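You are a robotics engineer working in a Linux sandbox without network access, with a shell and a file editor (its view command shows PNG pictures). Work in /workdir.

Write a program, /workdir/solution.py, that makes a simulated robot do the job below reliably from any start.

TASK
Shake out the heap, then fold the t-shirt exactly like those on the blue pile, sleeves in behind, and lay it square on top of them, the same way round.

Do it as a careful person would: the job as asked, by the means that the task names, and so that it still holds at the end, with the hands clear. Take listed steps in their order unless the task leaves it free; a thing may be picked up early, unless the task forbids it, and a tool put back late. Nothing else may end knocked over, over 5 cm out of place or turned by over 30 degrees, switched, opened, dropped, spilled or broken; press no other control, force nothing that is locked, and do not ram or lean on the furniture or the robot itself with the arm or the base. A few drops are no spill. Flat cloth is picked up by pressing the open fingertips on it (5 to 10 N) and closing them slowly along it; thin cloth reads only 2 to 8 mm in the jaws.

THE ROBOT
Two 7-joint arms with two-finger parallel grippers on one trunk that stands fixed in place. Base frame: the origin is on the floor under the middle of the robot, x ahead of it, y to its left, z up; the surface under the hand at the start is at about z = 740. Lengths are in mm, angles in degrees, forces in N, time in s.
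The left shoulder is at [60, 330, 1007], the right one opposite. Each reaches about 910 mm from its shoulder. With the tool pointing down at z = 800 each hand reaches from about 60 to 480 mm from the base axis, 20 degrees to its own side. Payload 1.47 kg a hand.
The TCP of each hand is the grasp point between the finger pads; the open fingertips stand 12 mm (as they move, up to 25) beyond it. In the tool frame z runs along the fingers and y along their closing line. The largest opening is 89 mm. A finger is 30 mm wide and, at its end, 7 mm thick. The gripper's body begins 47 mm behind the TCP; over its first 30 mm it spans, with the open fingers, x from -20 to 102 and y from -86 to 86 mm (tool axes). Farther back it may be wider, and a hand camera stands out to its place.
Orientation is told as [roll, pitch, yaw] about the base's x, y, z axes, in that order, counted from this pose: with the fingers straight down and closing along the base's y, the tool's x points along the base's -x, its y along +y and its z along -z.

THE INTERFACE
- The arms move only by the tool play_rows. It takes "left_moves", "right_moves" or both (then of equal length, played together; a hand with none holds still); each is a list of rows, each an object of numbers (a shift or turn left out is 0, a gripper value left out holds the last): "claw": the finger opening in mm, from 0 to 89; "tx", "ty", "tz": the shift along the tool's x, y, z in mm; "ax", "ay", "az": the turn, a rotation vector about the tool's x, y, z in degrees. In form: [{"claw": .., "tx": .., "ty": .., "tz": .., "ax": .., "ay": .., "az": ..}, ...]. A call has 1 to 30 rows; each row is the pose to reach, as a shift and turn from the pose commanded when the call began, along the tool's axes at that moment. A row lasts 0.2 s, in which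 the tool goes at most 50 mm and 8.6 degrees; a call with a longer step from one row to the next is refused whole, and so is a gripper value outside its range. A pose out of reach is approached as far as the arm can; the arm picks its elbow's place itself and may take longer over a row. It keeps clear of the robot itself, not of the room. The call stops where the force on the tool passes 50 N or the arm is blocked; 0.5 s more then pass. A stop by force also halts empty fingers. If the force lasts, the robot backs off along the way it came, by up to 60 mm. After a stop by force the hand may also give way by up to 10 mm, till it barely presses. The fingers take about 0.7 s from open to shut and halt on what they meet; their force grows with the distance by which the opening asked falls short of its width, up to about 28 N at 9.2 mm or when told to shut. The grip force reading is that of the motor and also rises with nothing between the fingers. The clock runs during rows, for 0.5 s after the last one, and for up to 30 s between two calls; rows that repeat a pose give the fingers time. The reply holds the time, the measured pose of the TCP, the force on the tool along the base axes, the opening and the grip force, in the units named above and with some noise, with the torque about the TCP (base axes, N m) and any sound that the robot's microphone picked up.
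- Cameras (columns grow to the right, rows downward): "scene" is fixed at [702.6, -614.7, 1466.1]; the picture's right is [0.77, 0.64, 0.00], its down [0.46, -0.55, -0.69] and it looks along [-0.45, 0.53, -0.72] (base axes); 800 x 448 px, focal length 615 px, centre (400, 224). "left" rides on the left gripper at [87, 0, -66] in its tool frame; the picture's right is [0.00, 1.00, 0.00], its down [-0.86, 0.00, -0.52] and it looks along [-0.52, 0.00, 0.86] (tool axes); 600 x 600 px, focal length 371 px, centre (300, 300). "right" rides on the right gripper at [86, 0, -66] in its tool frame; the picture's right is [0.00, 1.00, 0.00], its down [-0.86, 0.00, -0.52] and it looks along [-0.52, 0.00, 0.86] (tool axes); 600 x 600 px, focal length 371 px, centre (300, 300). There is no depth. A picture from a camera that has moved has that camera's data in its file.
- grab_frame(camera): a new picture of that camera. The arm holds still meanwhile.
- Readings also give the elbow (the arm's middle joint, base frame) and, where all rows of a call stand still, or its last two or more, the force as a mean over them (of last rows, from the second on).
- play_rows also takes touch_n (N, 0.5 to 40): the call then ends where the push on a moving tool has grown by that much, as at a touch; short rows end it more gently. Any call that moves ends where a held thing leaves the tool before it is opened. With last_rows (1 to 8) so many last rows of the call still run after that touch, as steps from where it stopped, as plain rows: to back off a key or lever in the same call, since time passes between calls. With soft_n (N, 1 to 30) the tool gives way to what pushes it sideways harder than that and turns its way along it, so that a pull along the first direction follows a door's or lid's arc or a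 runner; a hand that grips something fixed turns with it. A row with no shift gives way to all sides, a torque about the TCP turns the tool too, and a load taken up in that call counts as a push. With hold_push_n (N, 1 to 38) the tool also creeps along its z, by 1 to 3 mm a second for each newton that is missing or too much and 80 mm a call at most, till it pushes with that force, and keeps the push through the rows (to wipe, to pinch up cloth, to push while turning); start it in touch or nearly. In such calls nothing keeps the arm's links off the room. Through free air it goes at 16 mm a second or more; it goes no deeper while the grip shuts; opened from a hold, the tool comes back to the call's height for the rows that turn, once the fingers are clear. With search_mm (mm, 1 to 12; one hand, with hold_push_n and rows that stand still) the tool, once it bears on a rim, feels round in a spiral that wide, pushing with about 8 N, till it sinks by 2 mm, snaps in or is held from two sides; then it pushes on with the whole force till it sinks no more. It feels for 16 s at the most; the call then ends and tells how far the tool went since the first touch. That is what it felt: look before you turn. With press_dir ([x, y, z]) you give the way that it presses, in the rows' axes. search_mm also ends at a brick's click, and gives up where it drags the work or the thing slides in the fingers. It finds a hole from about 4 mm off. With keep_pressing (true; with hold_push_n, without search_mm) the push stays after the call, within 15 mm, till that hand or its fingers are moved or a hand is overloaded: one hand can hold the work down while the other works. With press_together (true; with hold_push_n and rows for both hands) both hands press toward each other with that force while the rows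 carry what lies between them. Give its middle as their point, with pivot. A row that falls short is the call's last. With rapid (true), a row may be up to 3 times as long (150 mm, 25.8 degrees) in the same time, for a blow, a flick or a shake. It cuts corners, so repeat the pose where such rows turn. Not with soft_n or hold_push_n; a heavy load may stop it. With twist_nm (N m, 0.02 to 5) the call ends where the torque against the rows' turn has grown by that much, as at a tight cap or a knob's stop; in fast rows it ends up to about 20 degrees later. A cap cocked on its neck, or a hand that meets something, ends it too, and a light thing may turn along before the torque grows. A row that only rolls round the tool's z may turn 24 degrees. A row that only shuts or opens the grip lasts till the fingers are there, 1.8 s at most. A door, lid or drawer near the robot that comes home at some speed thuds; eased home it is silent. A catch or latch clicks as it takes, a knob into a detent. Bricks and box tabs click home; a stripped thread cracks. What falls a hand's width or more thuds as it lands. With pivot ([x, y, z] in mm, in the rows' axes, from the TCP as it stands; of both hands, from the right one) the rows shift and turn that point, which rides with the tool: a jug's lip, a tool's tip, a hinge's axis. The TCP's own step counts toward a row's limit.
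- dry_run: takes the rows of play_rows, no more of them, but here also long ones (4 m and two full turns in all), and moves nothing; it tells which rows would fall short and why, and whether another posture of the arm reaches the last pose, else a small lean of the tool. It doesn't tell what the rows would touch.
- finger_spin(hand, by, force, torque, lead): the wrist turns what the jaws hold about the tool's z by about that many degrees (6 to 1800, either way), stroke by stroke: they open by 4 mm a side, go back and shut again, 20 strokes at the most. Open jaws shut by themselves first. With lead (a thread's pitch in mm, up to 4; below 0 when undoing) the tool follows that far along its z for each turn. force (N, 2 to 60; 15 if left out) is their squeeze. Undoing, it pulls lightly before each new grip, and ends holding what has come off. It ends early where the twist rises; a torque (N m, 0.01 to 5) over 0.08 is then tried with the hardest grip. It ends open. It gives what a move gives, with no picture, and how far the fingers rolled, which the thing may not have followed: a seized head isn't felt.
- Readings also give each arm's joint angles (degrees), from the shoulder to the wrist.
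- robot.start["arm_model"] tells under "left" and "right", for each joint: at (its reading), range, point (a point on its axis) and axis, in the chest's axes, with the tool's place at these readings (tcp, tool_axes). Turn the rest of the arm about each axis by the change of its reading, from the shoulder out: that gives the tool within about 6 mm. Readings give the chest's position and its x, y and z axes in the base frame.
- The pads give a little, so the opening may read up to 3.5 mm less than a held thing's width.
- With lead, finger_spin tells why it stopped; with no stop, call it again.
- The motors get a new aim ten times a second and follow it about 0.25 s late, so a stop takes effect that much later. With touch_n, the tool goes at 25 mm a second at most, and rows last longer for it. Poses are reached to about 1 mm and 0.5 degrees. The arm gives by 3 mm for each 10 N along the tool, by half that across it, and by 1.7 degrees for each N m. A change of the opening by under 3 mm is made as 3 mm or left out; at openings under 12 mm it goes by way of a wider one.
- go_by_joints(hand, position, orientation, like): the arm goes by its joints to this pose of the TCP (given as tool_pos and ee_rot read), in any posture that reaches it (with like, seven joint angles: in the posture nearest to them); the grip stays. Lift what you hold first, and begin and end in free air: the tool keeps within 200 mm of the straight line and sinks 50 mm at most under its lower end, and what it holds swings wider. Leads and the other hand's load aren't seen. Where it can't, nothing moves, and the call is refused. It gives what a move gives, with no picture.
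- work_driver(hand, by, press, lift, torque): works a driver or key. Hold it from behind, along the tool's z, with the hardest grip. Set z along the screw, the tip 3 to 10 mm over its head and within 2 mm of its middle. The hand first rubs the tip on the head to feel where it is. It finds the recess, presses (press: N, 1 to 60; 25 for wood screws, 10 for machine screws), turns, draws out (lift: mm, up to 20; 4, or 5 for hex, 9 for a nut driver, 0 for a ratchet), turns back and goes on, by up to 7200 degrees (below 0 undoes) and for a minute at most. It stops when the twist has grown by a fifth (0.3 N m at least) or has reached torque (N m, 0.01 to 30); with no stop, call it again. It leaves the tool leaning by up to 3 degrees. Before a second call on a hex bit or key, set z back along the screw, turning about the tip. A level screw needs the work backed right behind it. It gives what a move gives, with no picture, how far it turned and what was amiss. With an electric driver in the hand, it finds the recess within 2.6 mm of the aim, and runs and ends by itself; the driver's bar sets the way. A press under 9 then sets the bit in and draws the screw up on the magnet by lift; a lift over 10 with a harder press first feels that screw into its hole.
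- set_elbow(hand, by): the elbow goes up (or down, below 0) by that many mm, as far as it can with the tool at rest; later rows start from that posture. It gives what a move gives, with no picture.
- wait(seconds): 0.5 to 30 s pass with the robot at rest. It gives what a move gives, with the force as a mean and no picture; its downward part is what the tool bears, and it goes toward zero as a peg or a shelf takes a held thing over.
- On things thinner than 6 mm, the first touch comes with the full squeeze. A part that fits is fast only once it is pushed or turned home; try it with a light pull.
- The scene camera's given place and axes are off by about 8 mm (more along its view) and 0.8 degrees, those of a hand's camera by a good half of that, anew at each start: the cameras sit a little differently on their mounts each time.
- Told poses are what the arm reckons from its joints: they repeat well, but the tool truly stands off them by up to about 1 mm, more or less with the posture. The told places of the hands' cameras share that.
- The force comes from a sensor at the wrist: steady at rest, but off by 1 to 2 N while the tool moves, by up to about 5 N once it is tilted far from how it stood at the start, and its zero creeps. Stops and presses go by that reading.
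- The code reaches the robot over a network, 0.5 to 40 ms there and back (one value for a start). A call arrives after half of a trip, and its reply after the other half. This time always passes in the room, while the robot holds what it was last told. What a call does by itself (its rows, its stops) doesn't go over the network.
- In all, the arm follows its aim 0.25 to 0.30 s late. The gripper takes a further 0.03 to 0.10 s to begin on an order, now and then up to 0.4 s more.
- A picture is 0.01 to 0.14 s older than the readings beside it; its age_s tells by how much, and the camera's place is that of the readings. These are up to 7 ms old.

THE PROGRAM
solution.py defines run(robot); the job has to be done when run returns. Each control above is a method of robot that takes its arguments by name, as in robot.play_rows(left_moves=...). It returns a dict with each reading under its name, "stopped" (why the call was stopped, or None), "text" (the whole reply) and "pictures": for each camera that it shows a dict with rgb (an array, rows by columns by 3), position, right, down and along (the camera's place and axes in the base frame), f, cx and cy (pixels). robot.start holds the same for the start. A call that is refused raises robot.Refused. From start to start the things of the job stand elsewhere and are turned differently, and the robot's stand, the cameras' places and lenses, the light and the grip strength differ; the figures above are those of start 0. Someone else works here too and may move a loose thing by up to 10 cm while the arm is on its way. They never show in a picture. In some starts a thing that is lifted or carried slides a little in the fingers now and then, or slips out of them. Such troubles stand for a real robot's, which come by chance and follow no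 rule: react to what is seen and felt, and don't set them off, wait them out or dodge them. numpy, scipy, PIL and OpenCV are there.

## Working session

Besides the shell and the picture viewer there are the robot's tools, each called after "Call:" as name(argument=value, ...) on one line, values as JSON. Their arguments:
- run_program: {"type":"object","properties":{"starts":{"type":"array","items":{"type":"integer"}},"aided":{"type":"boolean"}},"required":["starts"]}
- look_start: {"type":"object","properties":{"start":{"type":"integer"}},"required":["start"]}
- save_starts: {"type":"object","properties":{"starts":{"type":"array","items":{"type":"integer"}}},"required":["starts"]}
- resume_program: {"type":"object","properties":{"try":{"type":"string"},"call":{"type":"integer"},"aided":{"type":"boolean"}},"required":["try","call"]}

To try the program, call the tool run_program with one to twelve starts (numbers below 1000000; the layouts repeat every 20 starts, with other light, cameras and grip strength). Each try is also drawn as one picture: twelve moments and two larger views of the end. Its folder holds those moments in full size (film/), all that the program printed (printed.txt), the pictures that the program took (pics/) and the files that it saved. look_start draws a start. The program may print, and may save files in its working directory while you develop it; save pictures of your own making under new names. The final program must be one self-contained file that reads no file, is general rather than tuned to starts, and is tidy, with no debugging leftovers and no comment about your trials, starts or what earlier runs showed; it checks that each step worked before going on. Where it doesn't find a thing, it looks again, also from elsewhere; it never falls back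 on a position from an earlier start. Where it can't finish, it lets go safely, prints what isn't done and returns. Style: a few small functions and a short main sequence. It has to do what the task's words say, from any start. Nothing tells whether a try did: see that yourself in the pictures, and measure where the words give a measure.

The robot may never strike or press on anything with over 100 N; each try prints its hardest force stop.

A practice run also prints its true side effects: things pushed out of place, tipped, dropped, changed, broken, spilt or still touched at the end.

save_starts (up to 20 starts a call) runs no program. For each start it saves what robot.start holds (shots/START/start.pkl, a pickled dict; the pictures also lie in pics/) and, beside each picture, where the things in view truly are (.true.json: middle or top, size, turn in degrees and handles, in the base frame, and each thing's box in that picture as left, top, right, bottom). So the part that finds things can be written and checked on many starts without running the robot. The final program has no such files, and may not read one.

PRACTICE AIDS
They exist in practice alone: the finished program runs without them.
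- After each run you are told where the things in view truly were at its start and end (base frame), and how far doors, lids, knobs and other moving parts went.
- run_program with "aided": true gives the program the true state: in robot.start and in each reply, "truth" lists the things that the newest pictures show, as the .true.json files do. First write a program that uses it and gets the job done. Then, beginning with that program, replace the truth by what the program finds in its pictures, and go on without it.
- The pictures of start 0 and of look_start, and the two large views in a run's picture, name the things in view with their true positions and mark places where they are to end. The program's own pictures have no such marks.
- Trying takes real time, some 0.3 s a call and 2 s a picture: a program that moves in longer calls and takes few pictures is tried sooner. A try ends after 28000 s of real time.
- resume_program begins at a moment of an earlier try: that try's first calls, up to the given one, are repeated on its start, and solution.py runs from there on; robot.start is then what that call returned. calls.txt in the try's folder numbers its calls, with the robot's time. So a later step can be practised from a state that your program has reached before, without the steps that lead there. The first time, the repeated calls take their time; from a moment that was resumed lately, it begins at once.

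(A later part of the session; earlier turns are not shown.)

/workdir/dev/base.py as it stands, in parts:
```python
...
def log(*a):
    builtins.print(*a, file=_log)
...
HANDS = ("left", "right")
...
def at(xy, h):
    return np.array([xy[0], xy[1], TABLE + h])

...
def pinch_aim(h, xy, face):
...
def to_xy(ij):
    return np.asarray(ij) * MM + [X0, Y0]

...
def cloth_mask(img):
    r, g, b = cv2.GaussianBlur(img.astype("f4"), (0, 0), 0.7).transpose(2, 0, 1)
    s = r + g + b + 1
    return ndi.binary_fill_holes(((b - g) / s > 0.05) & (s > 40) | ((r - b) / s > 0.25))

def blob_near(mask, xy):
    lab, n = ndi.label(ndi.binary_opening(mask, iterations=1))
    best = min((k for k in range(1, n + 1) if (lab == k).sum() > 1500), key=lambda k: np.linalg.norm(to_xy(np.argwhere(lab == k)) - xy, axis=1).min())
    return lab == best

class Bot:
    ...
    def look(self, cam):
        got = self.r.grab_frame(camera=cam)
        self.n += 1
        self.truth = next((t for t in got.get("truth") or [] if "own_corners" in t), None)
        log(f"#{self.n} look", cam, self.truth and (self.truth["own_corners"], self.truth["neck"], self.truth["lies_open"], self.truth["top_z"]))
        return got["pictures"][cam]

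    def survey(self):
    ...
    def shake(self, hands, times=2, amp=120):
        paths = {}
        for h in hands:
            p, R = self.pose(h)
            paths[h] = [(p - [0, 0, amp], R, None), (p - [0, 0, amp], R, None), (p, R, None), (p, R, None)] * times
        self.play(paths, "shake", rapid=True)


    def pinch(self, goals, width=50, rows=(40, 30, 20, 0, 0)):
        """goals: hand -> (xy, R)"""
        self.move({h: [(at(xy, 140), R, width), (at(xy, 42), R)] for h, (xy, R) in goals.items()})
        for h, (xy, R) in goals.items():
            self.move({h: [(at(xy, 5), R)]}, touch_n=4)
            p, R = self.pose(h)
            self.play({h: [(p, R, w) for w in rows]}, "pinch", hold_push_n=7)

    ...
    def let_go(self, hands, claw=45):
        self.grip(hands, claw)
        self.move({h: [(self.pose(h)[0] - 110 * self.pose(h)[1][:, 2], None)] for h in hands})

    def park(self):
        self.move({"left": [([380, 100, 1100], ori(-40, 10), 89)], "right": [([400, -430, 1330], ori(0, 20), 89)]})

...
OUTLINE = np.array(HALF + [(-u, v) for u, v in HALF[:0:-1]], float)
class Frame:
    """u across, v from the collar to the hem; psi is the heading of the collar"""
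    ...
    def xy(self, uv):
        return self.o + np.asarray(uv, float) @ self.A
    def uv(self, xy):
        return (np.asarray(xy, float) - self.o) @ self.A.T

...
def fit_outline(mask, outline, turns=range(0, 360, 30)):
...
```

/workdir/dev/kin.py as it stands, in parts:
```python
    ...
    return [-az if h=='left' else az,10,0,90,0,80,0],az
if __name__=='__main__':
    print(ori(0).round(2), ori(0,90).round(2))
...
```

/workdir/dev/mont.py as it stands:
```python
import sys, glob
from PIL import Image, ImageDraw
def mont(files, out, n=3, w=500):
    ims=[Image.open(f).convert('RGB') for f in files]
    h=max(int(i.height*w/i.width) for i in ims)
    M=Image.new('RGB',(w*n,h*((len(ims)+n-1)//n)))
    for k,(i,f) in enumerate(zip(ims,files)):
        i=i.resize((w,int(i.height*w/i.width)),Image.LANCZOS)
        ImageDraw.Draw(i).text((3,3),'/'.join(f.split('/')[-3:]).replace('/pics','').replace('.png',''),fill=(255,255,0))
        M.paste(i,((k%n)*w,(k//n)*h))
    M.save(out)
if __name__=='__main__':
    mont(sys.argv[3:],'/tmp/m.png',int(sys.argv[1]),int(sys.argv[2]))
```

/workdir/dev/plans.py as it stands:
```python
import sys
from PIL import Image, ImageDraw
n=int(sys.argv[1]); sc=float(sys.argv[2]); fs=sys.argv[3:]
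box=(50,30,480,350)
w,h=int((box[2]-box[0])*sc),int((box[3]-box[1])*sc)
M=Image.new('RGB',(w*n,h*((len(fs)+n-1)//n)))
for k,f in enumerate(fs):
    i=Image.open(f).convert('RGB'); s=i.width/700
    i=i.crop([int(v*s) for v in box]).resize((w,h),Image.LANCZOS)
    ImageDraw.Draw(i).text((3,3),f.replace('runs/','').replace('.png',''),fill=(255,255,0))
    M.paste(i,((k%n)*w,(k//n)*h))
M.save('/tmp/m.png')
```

```bash
cd /workdir; cut -c1-200 runs/011*/log.txt;  python3 dev/mont.py 4 450 $(ls runs/011_start3/pics/*.png | tail -8)
```

```text
#1 [3s sim 254.2] move stop=None | r [439.3, -350.4, 949.2] F[0.5, 0.1, 0.2] w39.6 g0.0 j7 173.8
#2 [7s sim 257.5] move stop=None | l [580.4, -239.3, 783.5] F[0.0, -0.1, 1.6] w40.4 g0.0 j7 19.2 | r [452.3, -295.7, 782.9] F[0.7, 0.8, 1.0] w39.6 g0.1 j7 140.5
#3 [12s sim 258.8] move stop=stopped in row 1 (left hand): the force on the tool changed by as much | l [580.7, -240.1, 775.0] F[0.2, 1.0, 2.5] w40.4 g0.0 j7 19.1
#4 [19s sim 260.3] pinch stop=None | l [581.1, -240.3, 774.7] F[-0.8, 0.8, 6.0] w2.8 g27.9 j7 19.1
#5 [26s sim 261.8] move stop=stopped in row 1 (right hand): the force on the tool changed by as muc | r [452.8, -295.4, 769.2] F[0.5, 0.7, 3.8] w40.0 g0.4 j7 133.5
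#6 [36s sim 263.5] pinch stop=None | r [453.4, -296.5, 770.4] F[1.3, -0.8, 6.1] w7.6 g27.8 j7 134.0
#7 look left ([[661.0, -575.0, 754.0], [606.0, -611.0, 760.0], [519.0, -314.0, 759.0], [485.0, -264.0, 773.0]], [491.0, -282.0, 741.0], 0.43, 794.0)
#8 look right ([[661.0, -575.0, 754.0], [606.0, -611.0, 760.0], [519.0, -314.0, 759.0], [485.0, -264.0, 773.0]], [491.0, -282.0, 741.0], 0.43, 794.0)
#9 [56s sim 267.3] move stop=None | l [566.3, -270.1, 1199.9] F[-0.6, 1.0, 0.6] w2.4 g28.3 j7 19.1 | r [433.9, -326.3, 1197.9] F[0.9, 0.7, 0.1] w7.2 g26.3 j7 168.3
#10 look scene ([[513.0, -341.0, 852.0], [511.0, -337.0, 823.0], [474.0, -333.0, 1125.0], [477.0, -314.0, 1208.0]], [476.0, -314.0, 1160.0], 0.08, 1208.0)
#11 [66s sim 269.2] move stop=None | l [512.1, -135.0, 1219.4] F[0.3, 0.2, 0.6] w2.4 g27.5 j7 48.9 | r [448.3, -264.8, 1219.6] F[0.3, 0.2, 0.0] w7.2 g25.5 j7 131.8
#12 [80s sim 271.7] move stop=None | l [454.4, 72.7, 1220.9] F[-0.2, 0.2, -0.3] w2.4 g28.1 j7 63.7 | r [491.3, -66.8, 1221.9] F[0.3, 0.3, 0.2] w7.2 g25.6 j7 97.9
#13 look scene ([[510.0, 24.0, 842.0], [503.0, -10.0, 842.0], [502.0, -30.0, 1142.0], [509.0, -14.0, 1204.0]], [473.0, -30.0, 1172.0], 0.08, 1227.0)
#14 [95s sim 274.0] move stop=None | l [255.4, 20.1, 982.3] F[0.0, 0.4, 0.4] w2.4 g27.6 j7 68.9 | r [293.5, -118.1, 981.4] F[0.5, 0.3, 0.3] w7.2 g25.5 j7 115.8
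#15 look scene ([[520.0, 27.0, 787.0], [515.0, -33.0, 764.0], [313.0, -79.0, 905.0], [311.0, -64.0, 967.0]], [274.0, -82.0, 931.0], 0.3, 986.0)
#16 [113s sim 276.6] move stop=None | l [438.9, 69.5, 828.0] F[-0.5, -0.1, 1.4] w2.4 g27.6 j7 82.3 | r [476.6, -69.8, 827.7] F[-0.9, 0.0, 2.9] w7.2 g25.5 j7 74.0
#17 look scene ([[520.0, 32.0, 783.0], [523.0, -40.0, 754.0], [440.0, -56.0, 795.0], [472.0, -8.0, 809.0]], [440.0, -38.0, 806.0], 0.22, 832.0)
#18 [125s sim 278.3] grip stop=None | l [439.1, 70.0, 827.6] F[-0.1, 0.3, 0.1] w29.6 g0.1 j7 82.2 | r [476.9, -68.8, 826.9] F[0.3, 0.0, 0.8] w30.0 g0.1 j7 74.0
#19 [133s sim 280.2] move stop=None | l [409.2, 91.7, 930.7] F[0.2, 0.2, 0.5] w29.6 g0.0 j7 53.8 | r [484.9, -96.6, 933.4] F[0.5, 0.2, 0.2] w30.0 g0.0 j7 85.2
#20 [136s sim 283.6] move stop=None | l [380.3, 250.2, 1099.6] F[-0.1, 0.3, 0.3] w88.4 g0.0 j7 -29.9 | r [400.2, -249.3, 1101.2] F[0.7, 0.1, 0.2] w88.8 g0.0 j7 58.8
#21 look scene ([[520.0, 32.0, 782.0], [519.0, -39.0, 753.0], [439.0, -59.0, 803.0], [472.0, -6.0, 810.0]], [432.0, -40.0, 817.0], 0.23, 839.0)
#22 [138s sim 285.3] move stop=None | r [349.3, -30.1, 1149.9] F[0.4, -0.3, 0.4] w88.8 g0.0 j7 62.3
#23 look right ([[520.0, 32.0, 782.0], [519.0, -39.0, 753.0], [439.0, -59.0, 803.0], [472.0, -6.0, 810.0]], [432.0, -40.0, 817.0], 0.23, 839.0)
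```

View /tmp/m.png

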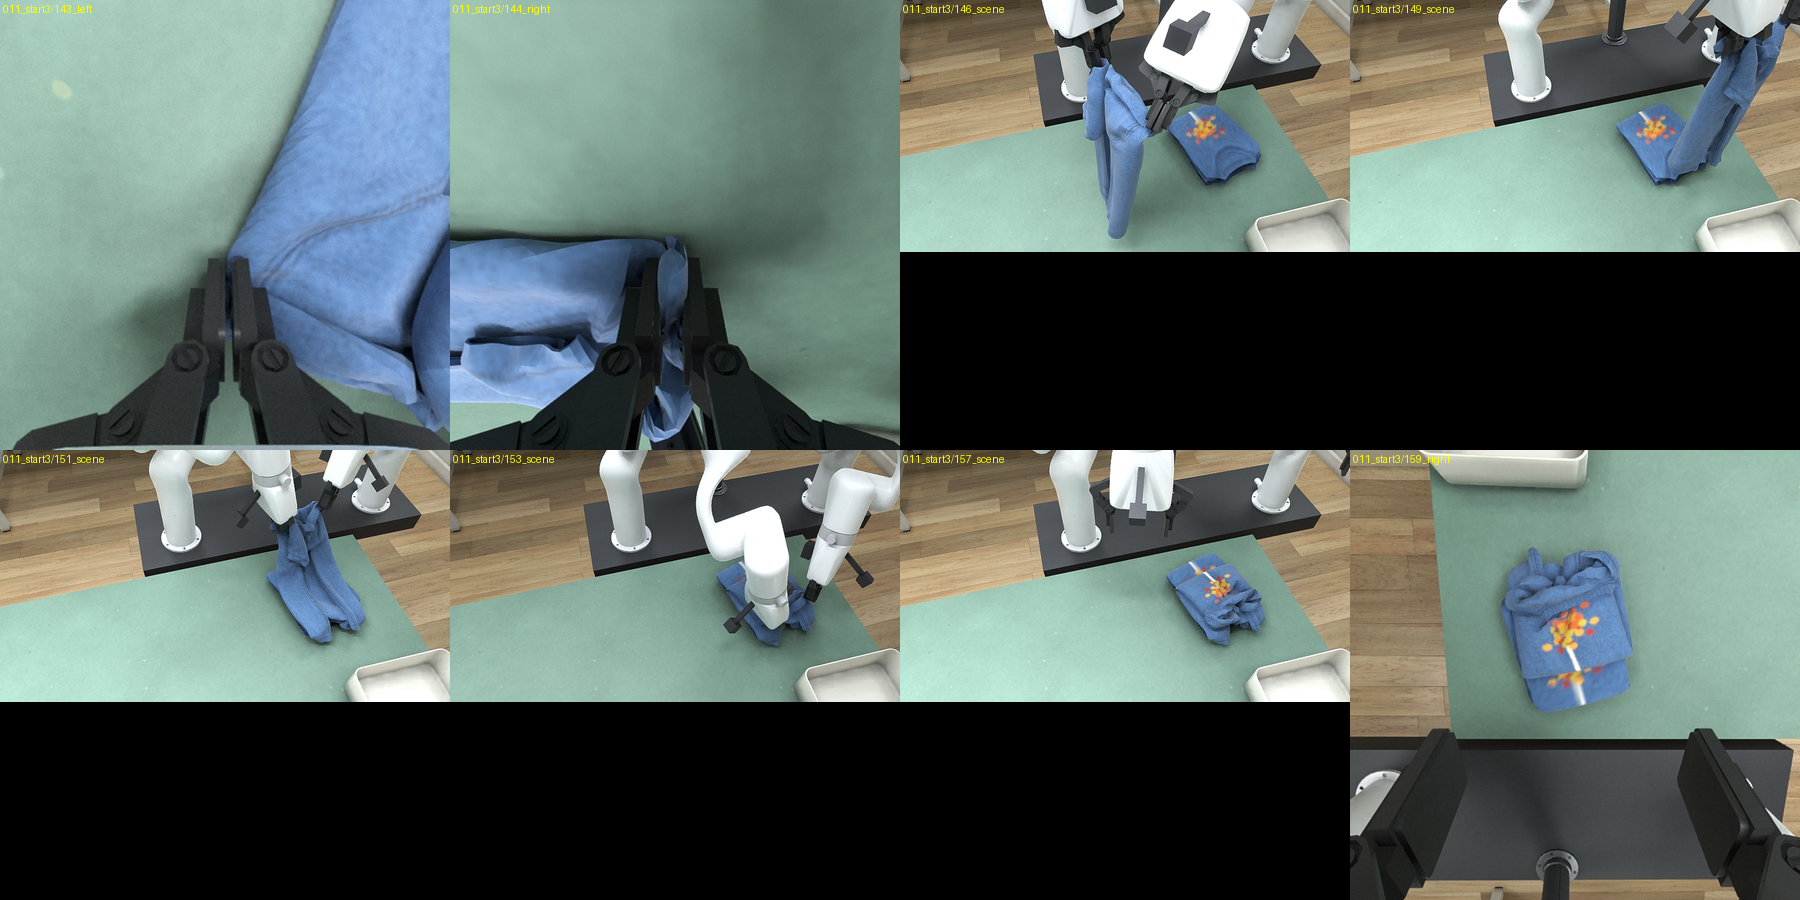

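```bash
cd /workdir; cat >> dev/base.py <<'EOF'

OFF = np.array([4.0, -4.0])
def see(b, near):
    b.park()
    m = blob_near(cloth_mask(b.survey()), np.array(near))
    return m, to_xy(np.argwhere(m)) + OFF

def flat(b, near, outline=OUTLINE):
    m, P = see(b, near)
    f, iou = fit_outline(m, outline)
    f.o += OFF
    log("flat", f.o, f.psi, iou)
    return f, f.uv(P)

def side_points(U, s):
    out = (U[:, 0] * s)[(U[:, 1] > 85) & (U[:, 1] < 115)].max()
    hem = (U[:, 0] * s)[(U[:, 1] > 390) & (U[:, 1] < 415)].max()
    return np.array([[s * (out - 22), 108], [s * (hem - 12), 408]])

def side_fold(b, f, U, s, line=92):
    Q = side_points(U, s)
    log("fold", Q)
    P = f.xy(Q)
    b.pinch({h: (q, pinch_aim(h, q, f.psi - 180)) for h, q in zip(HANDS, P)}, width=32, rows=(0,))
    ways = {}
    for h, (u, v) in zip(HANDS, Q):
        r = abs(u) - line
        ways[h] = [at(f.xy([s * (line + r * np.cos(t) + 8 * t / np.pi), v]), 27 + 10 * t / np.pi + 0.7 * r * np.sin(t)) for t in np.linspace(0, np.pi, 7)[1:]]
    b.carry(ways, {h: f.psi - 180 for h in HANDS}, step=25)
    b.let_go(HANDS, 30)
EOF
cat dev/base.py > solution.py; cat >> solution.py <<'EOF'

def run(robot):
    b = Bot(robot)
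    P = np.array([[563, -262], [555, -530]])
    b.pinch({h: (q, pinch_aim(h, q, 0)) for h, q in zip(HANDS, P)}, width=34, rows=(0,))
    b.look("left"); b.look("right")
    half = 134 + 12
    def two(cs, half):
        b.carry({h: [np.array(c) + [0, s * half, 0] for c in cs] for h, s in zip(HANDS, (1, -1))}, {h: 0 for h in HANDS})
    two([[520, -395, 850]], 134)
    two([[600, -380, 1230]], half - 5)
    b.shake(HANDS, 1)
    b.look("scene")
    two([[720, -370, 1200], [560, -390, 1020], [330, -400, 810], [245, -400, 772]], half - 5)
    b.let_go(HANDS, 34)
    f, U = flat(b, (450, -400))
    s = 1 if f.xy([100, 0])[1] > f.xy([-100, 0])[1] else -1
    col = U[np.abs(U[:, 0] - s * 96) < 8, 1]
    Q = np.array([[s * 96, col.min() + 14], [s * 96, col.max() - 14]])
    log(Q)
    P = f.xy(Q)
    b.pinch({h: (q, pinch_aim(h, q, f.psi)) for h, q in zip(HANDS, P)}, width=34, rows=(0,))
    b.look("left"); b.look("right")
    def carry(states, face):
        b.carry({h: [at(fr.xy([u, Q[k][1]]), hh) for fr, u, hh in states] for k, h in enumerate(HANDS)}, {h: face for h in HANDS})
    g = Frame((430, -175), 110)
    carry([(f, s * 60, 200), (f, s * 20, 400)], f.psi)
    carry([(Frame((560, -170), 55), 0, 400)], -10)
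    carry([(g, -240, 400)], -30)
    b.look("scene")
    carry([(g, -240, 350), (g, -120, 240), (g, 40, 80), (g, 96, 34)], -30)
    b.let_go(HANDS, 30)
    m, P = see(b, (500, -400))
EOF
```

```text
(no output)
```

Call:
resume_program(try="007_start3", call=38, aided=true)

```text
start 3: the program ran to its end; ended at 161 s after 34 calls; force stops 0; side effects: none; picture: runs/012_start3/film.png
truly, at the start (base frame, mm): blue painting t-shirt middle [518.0, -291.0, 772.0], its own corners (two of the hem, then the upper outer ends) [[439.0, -295.0, 741.0], [511.0, -286.0, 741.0], [568.0, -389.0, 741.0], [463.0, -214.0, 741.0]], the middle of its top edge [602.0, -313.0, 745.0], 20% lying open; folded painting t-shirt middle [371.0, -23.0, 771.0], turned -75.0 degrees; folded painting t-shirt middle [381.0, -10.0, 750.0], turned -78.0 degrees
truly, at the end (base frame, mm): blue painting t-shirt middle [488.0, -382.0, 748.0], its own corners (two of the hem, then the upper outer ends) [[688.0, -505.0, 743.0], [484.0, -626.0, 747.0], [303.0, -386.0, 741.0], [450.0, -270.0, 750.0]], the middle of its top edge [440.0, -232.0, 742.0], 70% lying open; folded painting t-shirt middle [371.0, -23.0, 771.0], turned -75.0 degrees; folded painting t-shirt middle [381.0, -10.0, 750.0], turned -78.0 degrees
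```

```bash
cd /workdir; grep -v " move " runs/012*/log.txt | cut -c1-200;  python3 dev/plans.py 2 1.6 runs/012_start3/plan*.png; cp /tmp/m.png /tmp/a.png;  python3 dev/mont.py 4 400 $(ls runs/012_start3/pics/*.png | tail -8)
```

```text
#3 [13s sim 110.3] pinch stop=None | l [566.0, -264.1, 770.0] F[-0.1, 0.6, 6.6] w2.4 g27.6 j7 62.9
#5 [24s sim 113.2] pinch stop=None | r [555.7, -529.0, 767.2] F[-1.6, 1.2, 7.4] w2.4 g27.8 j7 -27.2
#6 look left ([[582.0, -253.0, 741.0], [572.0, -530.0, 753.0], [294.0, -623.0, 762.0], [300.0, -159.0, 755.0]], [365.0, -387.0, 746.0], 0.7, 776.0)
#7 look right ([[582.0, -253.0, 742.0], [572.0, -530.0, 753.0], [294.0, -623.0, 762.0], [300.0, -159.0, 755.0]], [365.0, -387.0, 746.0], 0.7, 776.0)
#10 [47s sim 120.1] shake stop=None | l [598.1, -241.0, 1230.9] F[0.1, 0.1, -0.1] w2.0 g28.1 j7 59.5 | r [601.3, -519.3, 1230.0] F[0.6, 0.6, -0.3] w2.4 g27.4 j7 -21.2
#11 look scene ([[622.0, -265.0, 1198.0], [621.0, -521.0, 1220.0], [585.0, -533.0, 885.0], [640.0, -262.0, 871.0]], [573.0, -412.0, 813.0], 0.21, 1223.0)
#13 [66s sim 126.1] grip stop=None | l [245.7, -258.2, 771.9] F[0.2, -0.1, 0.1] w34.0 g0.2 j7 89.0 | r [245.1, -539.4, 771.6] F[0.4, 0.2, 0.4] w33.6 g0.1 j7 -40.6
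#17 look right ([[249.0, -277.0, 748.0], [261.0, -545.0, 763.0], [468.0, -590.0, 743.0], [532.0, -193.0, 749.0]], [599.0, -435.0, 742.0], 0.8, 772.0)
flat [ 645.76603774 -408.90399383] 1.0444186853771262 0.8155593192103728
[[-96.          64.10048181]
 [-96.         410.22062255]]
#20 [86s sim 139.1] pinch stop=None | l [583.1, -315.8, 769.6] F[-1.2, 1.3, 5.4] w2.4 g27.3 j7 46.5
#22 [101s sim 142.3] pinch stop=None | r [235.6, -321.7, 768.4] F[0.8, 1.2, 6.0] w2.4 g27.7 j7 46.1
#23 look left ([[255.0, -287.0, 750.0], [270.0, -526.0, 762.0], [468.0, -588.0, 743.0], [538.0, -193.0, 749.0]], [606.0, -431.0, 742.0], 0.78, 773.0)
#24 look right ([[255.0, -287.0, 750.0], [270.0, -526.0, 762.0], [468.0, -588.0, 743.0], [538.0, -193.0, 749.0]], [606.0, -431.0, 742.0], 0.78, 773.0)
#28 look scene ([[374.0, -625.0, 1118.0], [368.0, -654.0, 902.0], [220.0, -416.0, 769.0], [193.0, -360.0, 1019.0]], [245.0, -319.0, 1001.0], 0.18, 1128.0)
#30 [151s sim 155.1] grip stop=None | l [540.6, -204.7, 773.5] F[0.2, 0.2, 0.1] w30.4 g0.1 j7 30.0 | r [659.2, -527.6, 774.1] F[0.5, 0.1, 0.3] w30.4 g0.0 j7 46.2
#34 look right ([[688.0, -505.0, 743.0], [484.0, -626.0, 747.0], [303.0, -386.0, 741.0], [450.0, -270.0, 750.0]], [440.0, -232.0, 742.0], 0.7, 781.0)
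```

View /tmp/a.png

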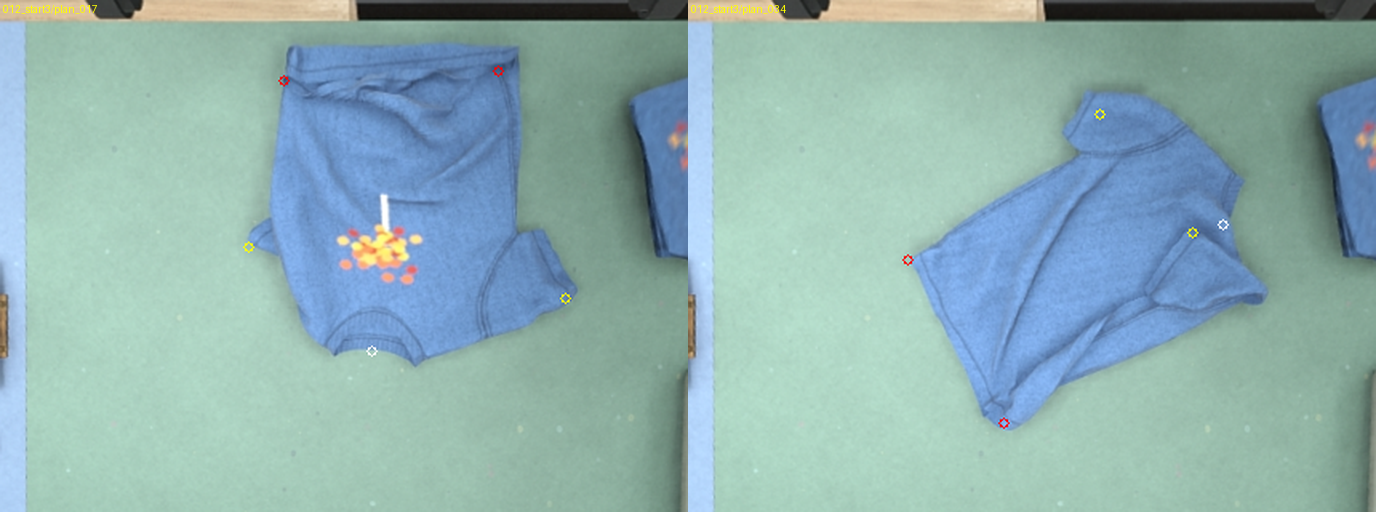

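View /tmp/m.png

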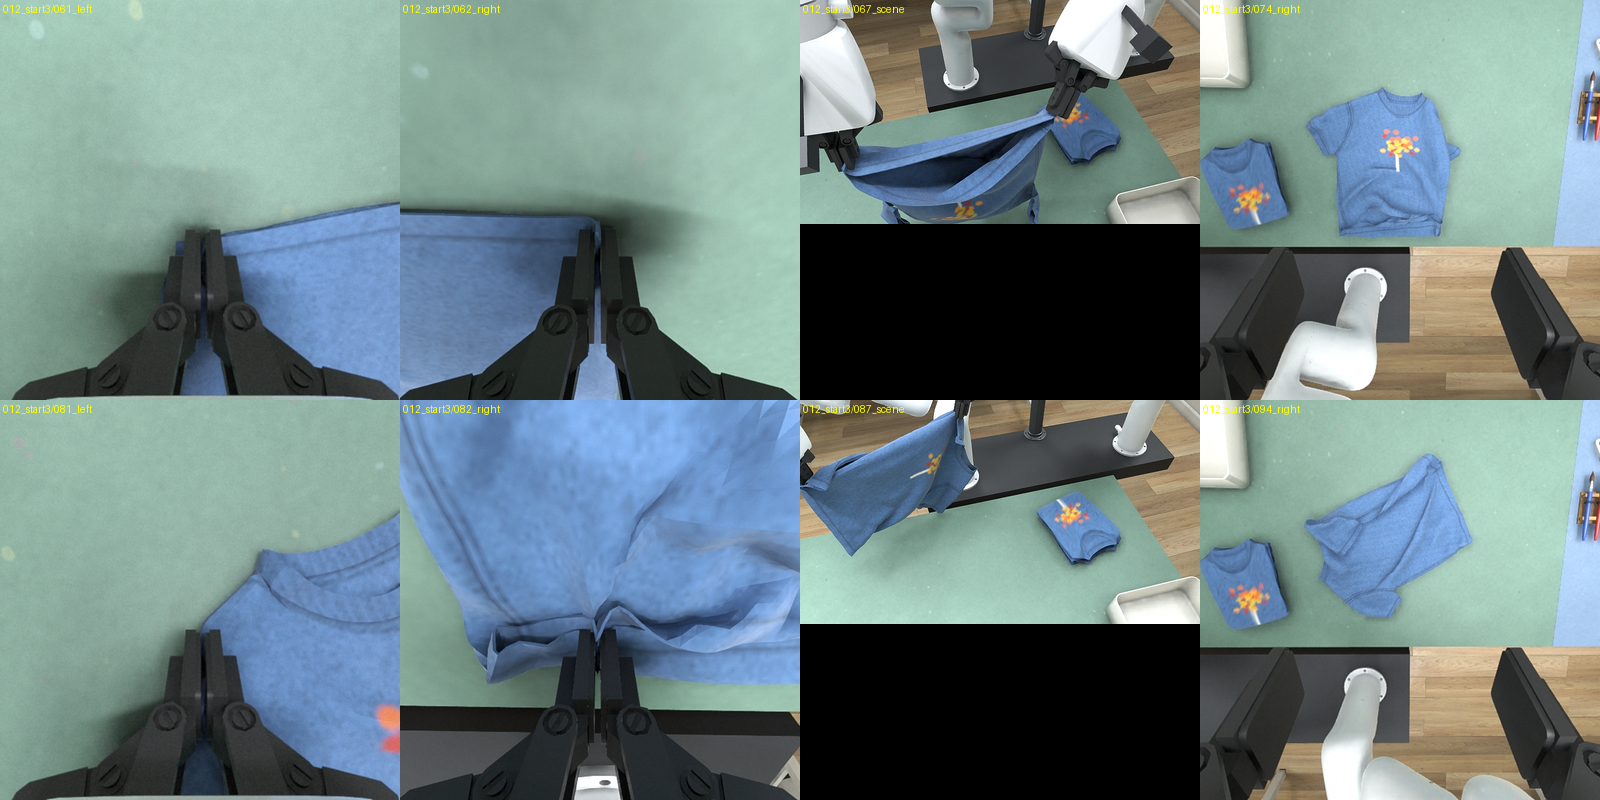

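```bash
cd /workdir; cat > dev/chain.py <<'EOF'
import numpy as np, cv2
def sim(rows, L=395, n=20, drag=1.0, mu=0.4, lag=0.1, trace=False):
    """rows: (B,K,2) t,h of the held edge at 0.2 s steps; batch 2D chain with air drag"""
    rows=np.asarray(rows,float); B,K,_=rows.shape; dt=0.004; l=L/n
    drag=np.broadcast_to(drag,(B,))[:,None,None]; lag=np.broadcast_to(lag,(B,))[:,None]
    X=rows[:,:1,:]+np.stack([np.zeros(n+1),-l*np.arange(n+1)],1)[None]; V=np.zeros_like(X); hand=rows[:,0].copy(); hv=hand.copy(); out=[]
    for s in range(int(((K-1)*0.2+0.6)/dt)):
        u=min(s*dt/0.2,K-1-1e-9); k=int(u); tgt=rows[:,k]+(rows[:,k+1]-rows[:,k])*(u-k)
        hv+=(tgt-hv)*dt/(lag/2); hand+=(hv-hand)*dt/(lag/2)
        T=np.gradient(X,axis=1); T/=np.linalg.norm(T,axis=2,keepdims=True)+1e-9; N=T[...,::-1]*[1,-1]
        vn=(V*N).sum(2,keepdims=True)
        V+=dt*(np.array([0,-9810.])-drag*0.0018*np.abs(vn)*vn*N-0.3*V)
        Y=X+dt*V; Y[:,0]=hand
        Y[:,1:-1]+=0.01*((Y[:,2:]+Y[:,:-2])/2-Y[:,1:-1])
        for it in range(14):
            for o in (0,1):
                a=Y[:,o:-1:2]; b=Y[:,o+1::2]; d=b-a; q=np.linalg.norm(d,axis=2,keepdims=True); c=d*(1-l/(q+1e-9))*0.6
                a+=c; b-=c; Y[:,0]=hand
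        pen=np.maximum(-Y[...,1],0); Y[...,1]+=pen
        dx=Y[...,0]-X[...,0]; Y[...,0]-=np.sign(dx)*np.minimum(np.abs(dx),mu*pen)
        V=(Y-X)/dt; X=Y
        if trace and s%25==0: out.append(X.copy())
    return out if trace else X
def show(tr,name):
    B=tr[0].shape[0]; im=np.full((330*((B+2)//3),1500,3),255,np.uint8)
    for b in range(B):
        for k,X in enumerate(tr):
            P=X[b]*[.5,-.5]+[170+500*(b%3),310+330*(b//3)]
            cv2.polylines(im,[P.astype(np.int32)],False,(int(255*k/len(tr)),0,255-int(255*k/len(tr))),1,cv2.LINE_AA)
    cv2.imwrite(name,im)
if __name__=='__main__':
    rng=np.random.default_rng(0)
    mean=np.array([[-200,470],[-60,470],[80,470],[190,460],[190,400],[160,300],[110,200],[70,100],[40,40]],float); sd=np.full(mean.shape,30.); sd[0]=[20,1]; sd[-1]=0
    def fix(R):
        R[...,0]=np.clip(R[...,0],-250,195); R[...,1]=np.clip(R[...,1],10,500); R[:,0,1]=np.maximum(R[:,0,1],460)
        for k in range(1,R.shape[1]):
            d=R[:,k]-R[:,k-1]; q=np.linalg.norm(d,axis=1,keepdims=True); R[:,k]=R[:,k-1]+d*np.minimum(1,135/(q+1e-9))
        return R
    conds=[(0,0.1),(1,0.1),(0.5,0.25),(1.2,0.25)]
    for g in range(10):
        R=fix(mean+sd*rng.standard_normal((60,)+mean.shape))
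        X=sim(np.repeat(R,len(conds),0),drag=np.tile([c[0] for c in conds],60),lag=np.tile([c[1] for c in conds],60))
        sc=(X[:,-1,0]-np.abs(X[:,0,0]-40)*2-X[:,0,1]).reshape(60,-1); s=sc.min(1)*.5+sc.mean(1)*.5
        e=R[np.argsort(-s)[:10]]; mean=e.mean(0); sd=0.5*sd+0.6*e.std(0); print(g,sc[np.argmax(s)].round())
    print(mean.round().tolist())
    show(sim(np.repeat(mean[None],6,0),drag=[0,0.5,1.2,0,0.5,1.2],lag=[.1,.1,.1,.25,.25,.25],trace=True),'/tmp/a.png')
EOF
time python3 dev/chain.py
```

```text
0 [288. 321. 297. 261.]
1 [282. 324. 296. 281.]
2 [343. 334. 286. 271.]
3 [327. 338. 298. 283.]
4 [328. 329. 292. 274.]
5 [323. 331. 287. 280.]
6 [312. 334. 288. 279.]
7 [322. 332. 287. 280.]
8 [317. 326. 283. 280.]
9 [320. 328. 289. 282.]
[[-215.0, 471.0], [-102.0, 460.0], [22.0, 438.0], [154.0, 423.0], [192.0, 489.0], [191.0, 368.0], [189.0, 237.0], [92.0, 152.0], [40.0, 40.0]]
real	0m30.415s
user	0m30.294s
sys	0m0.084s
```

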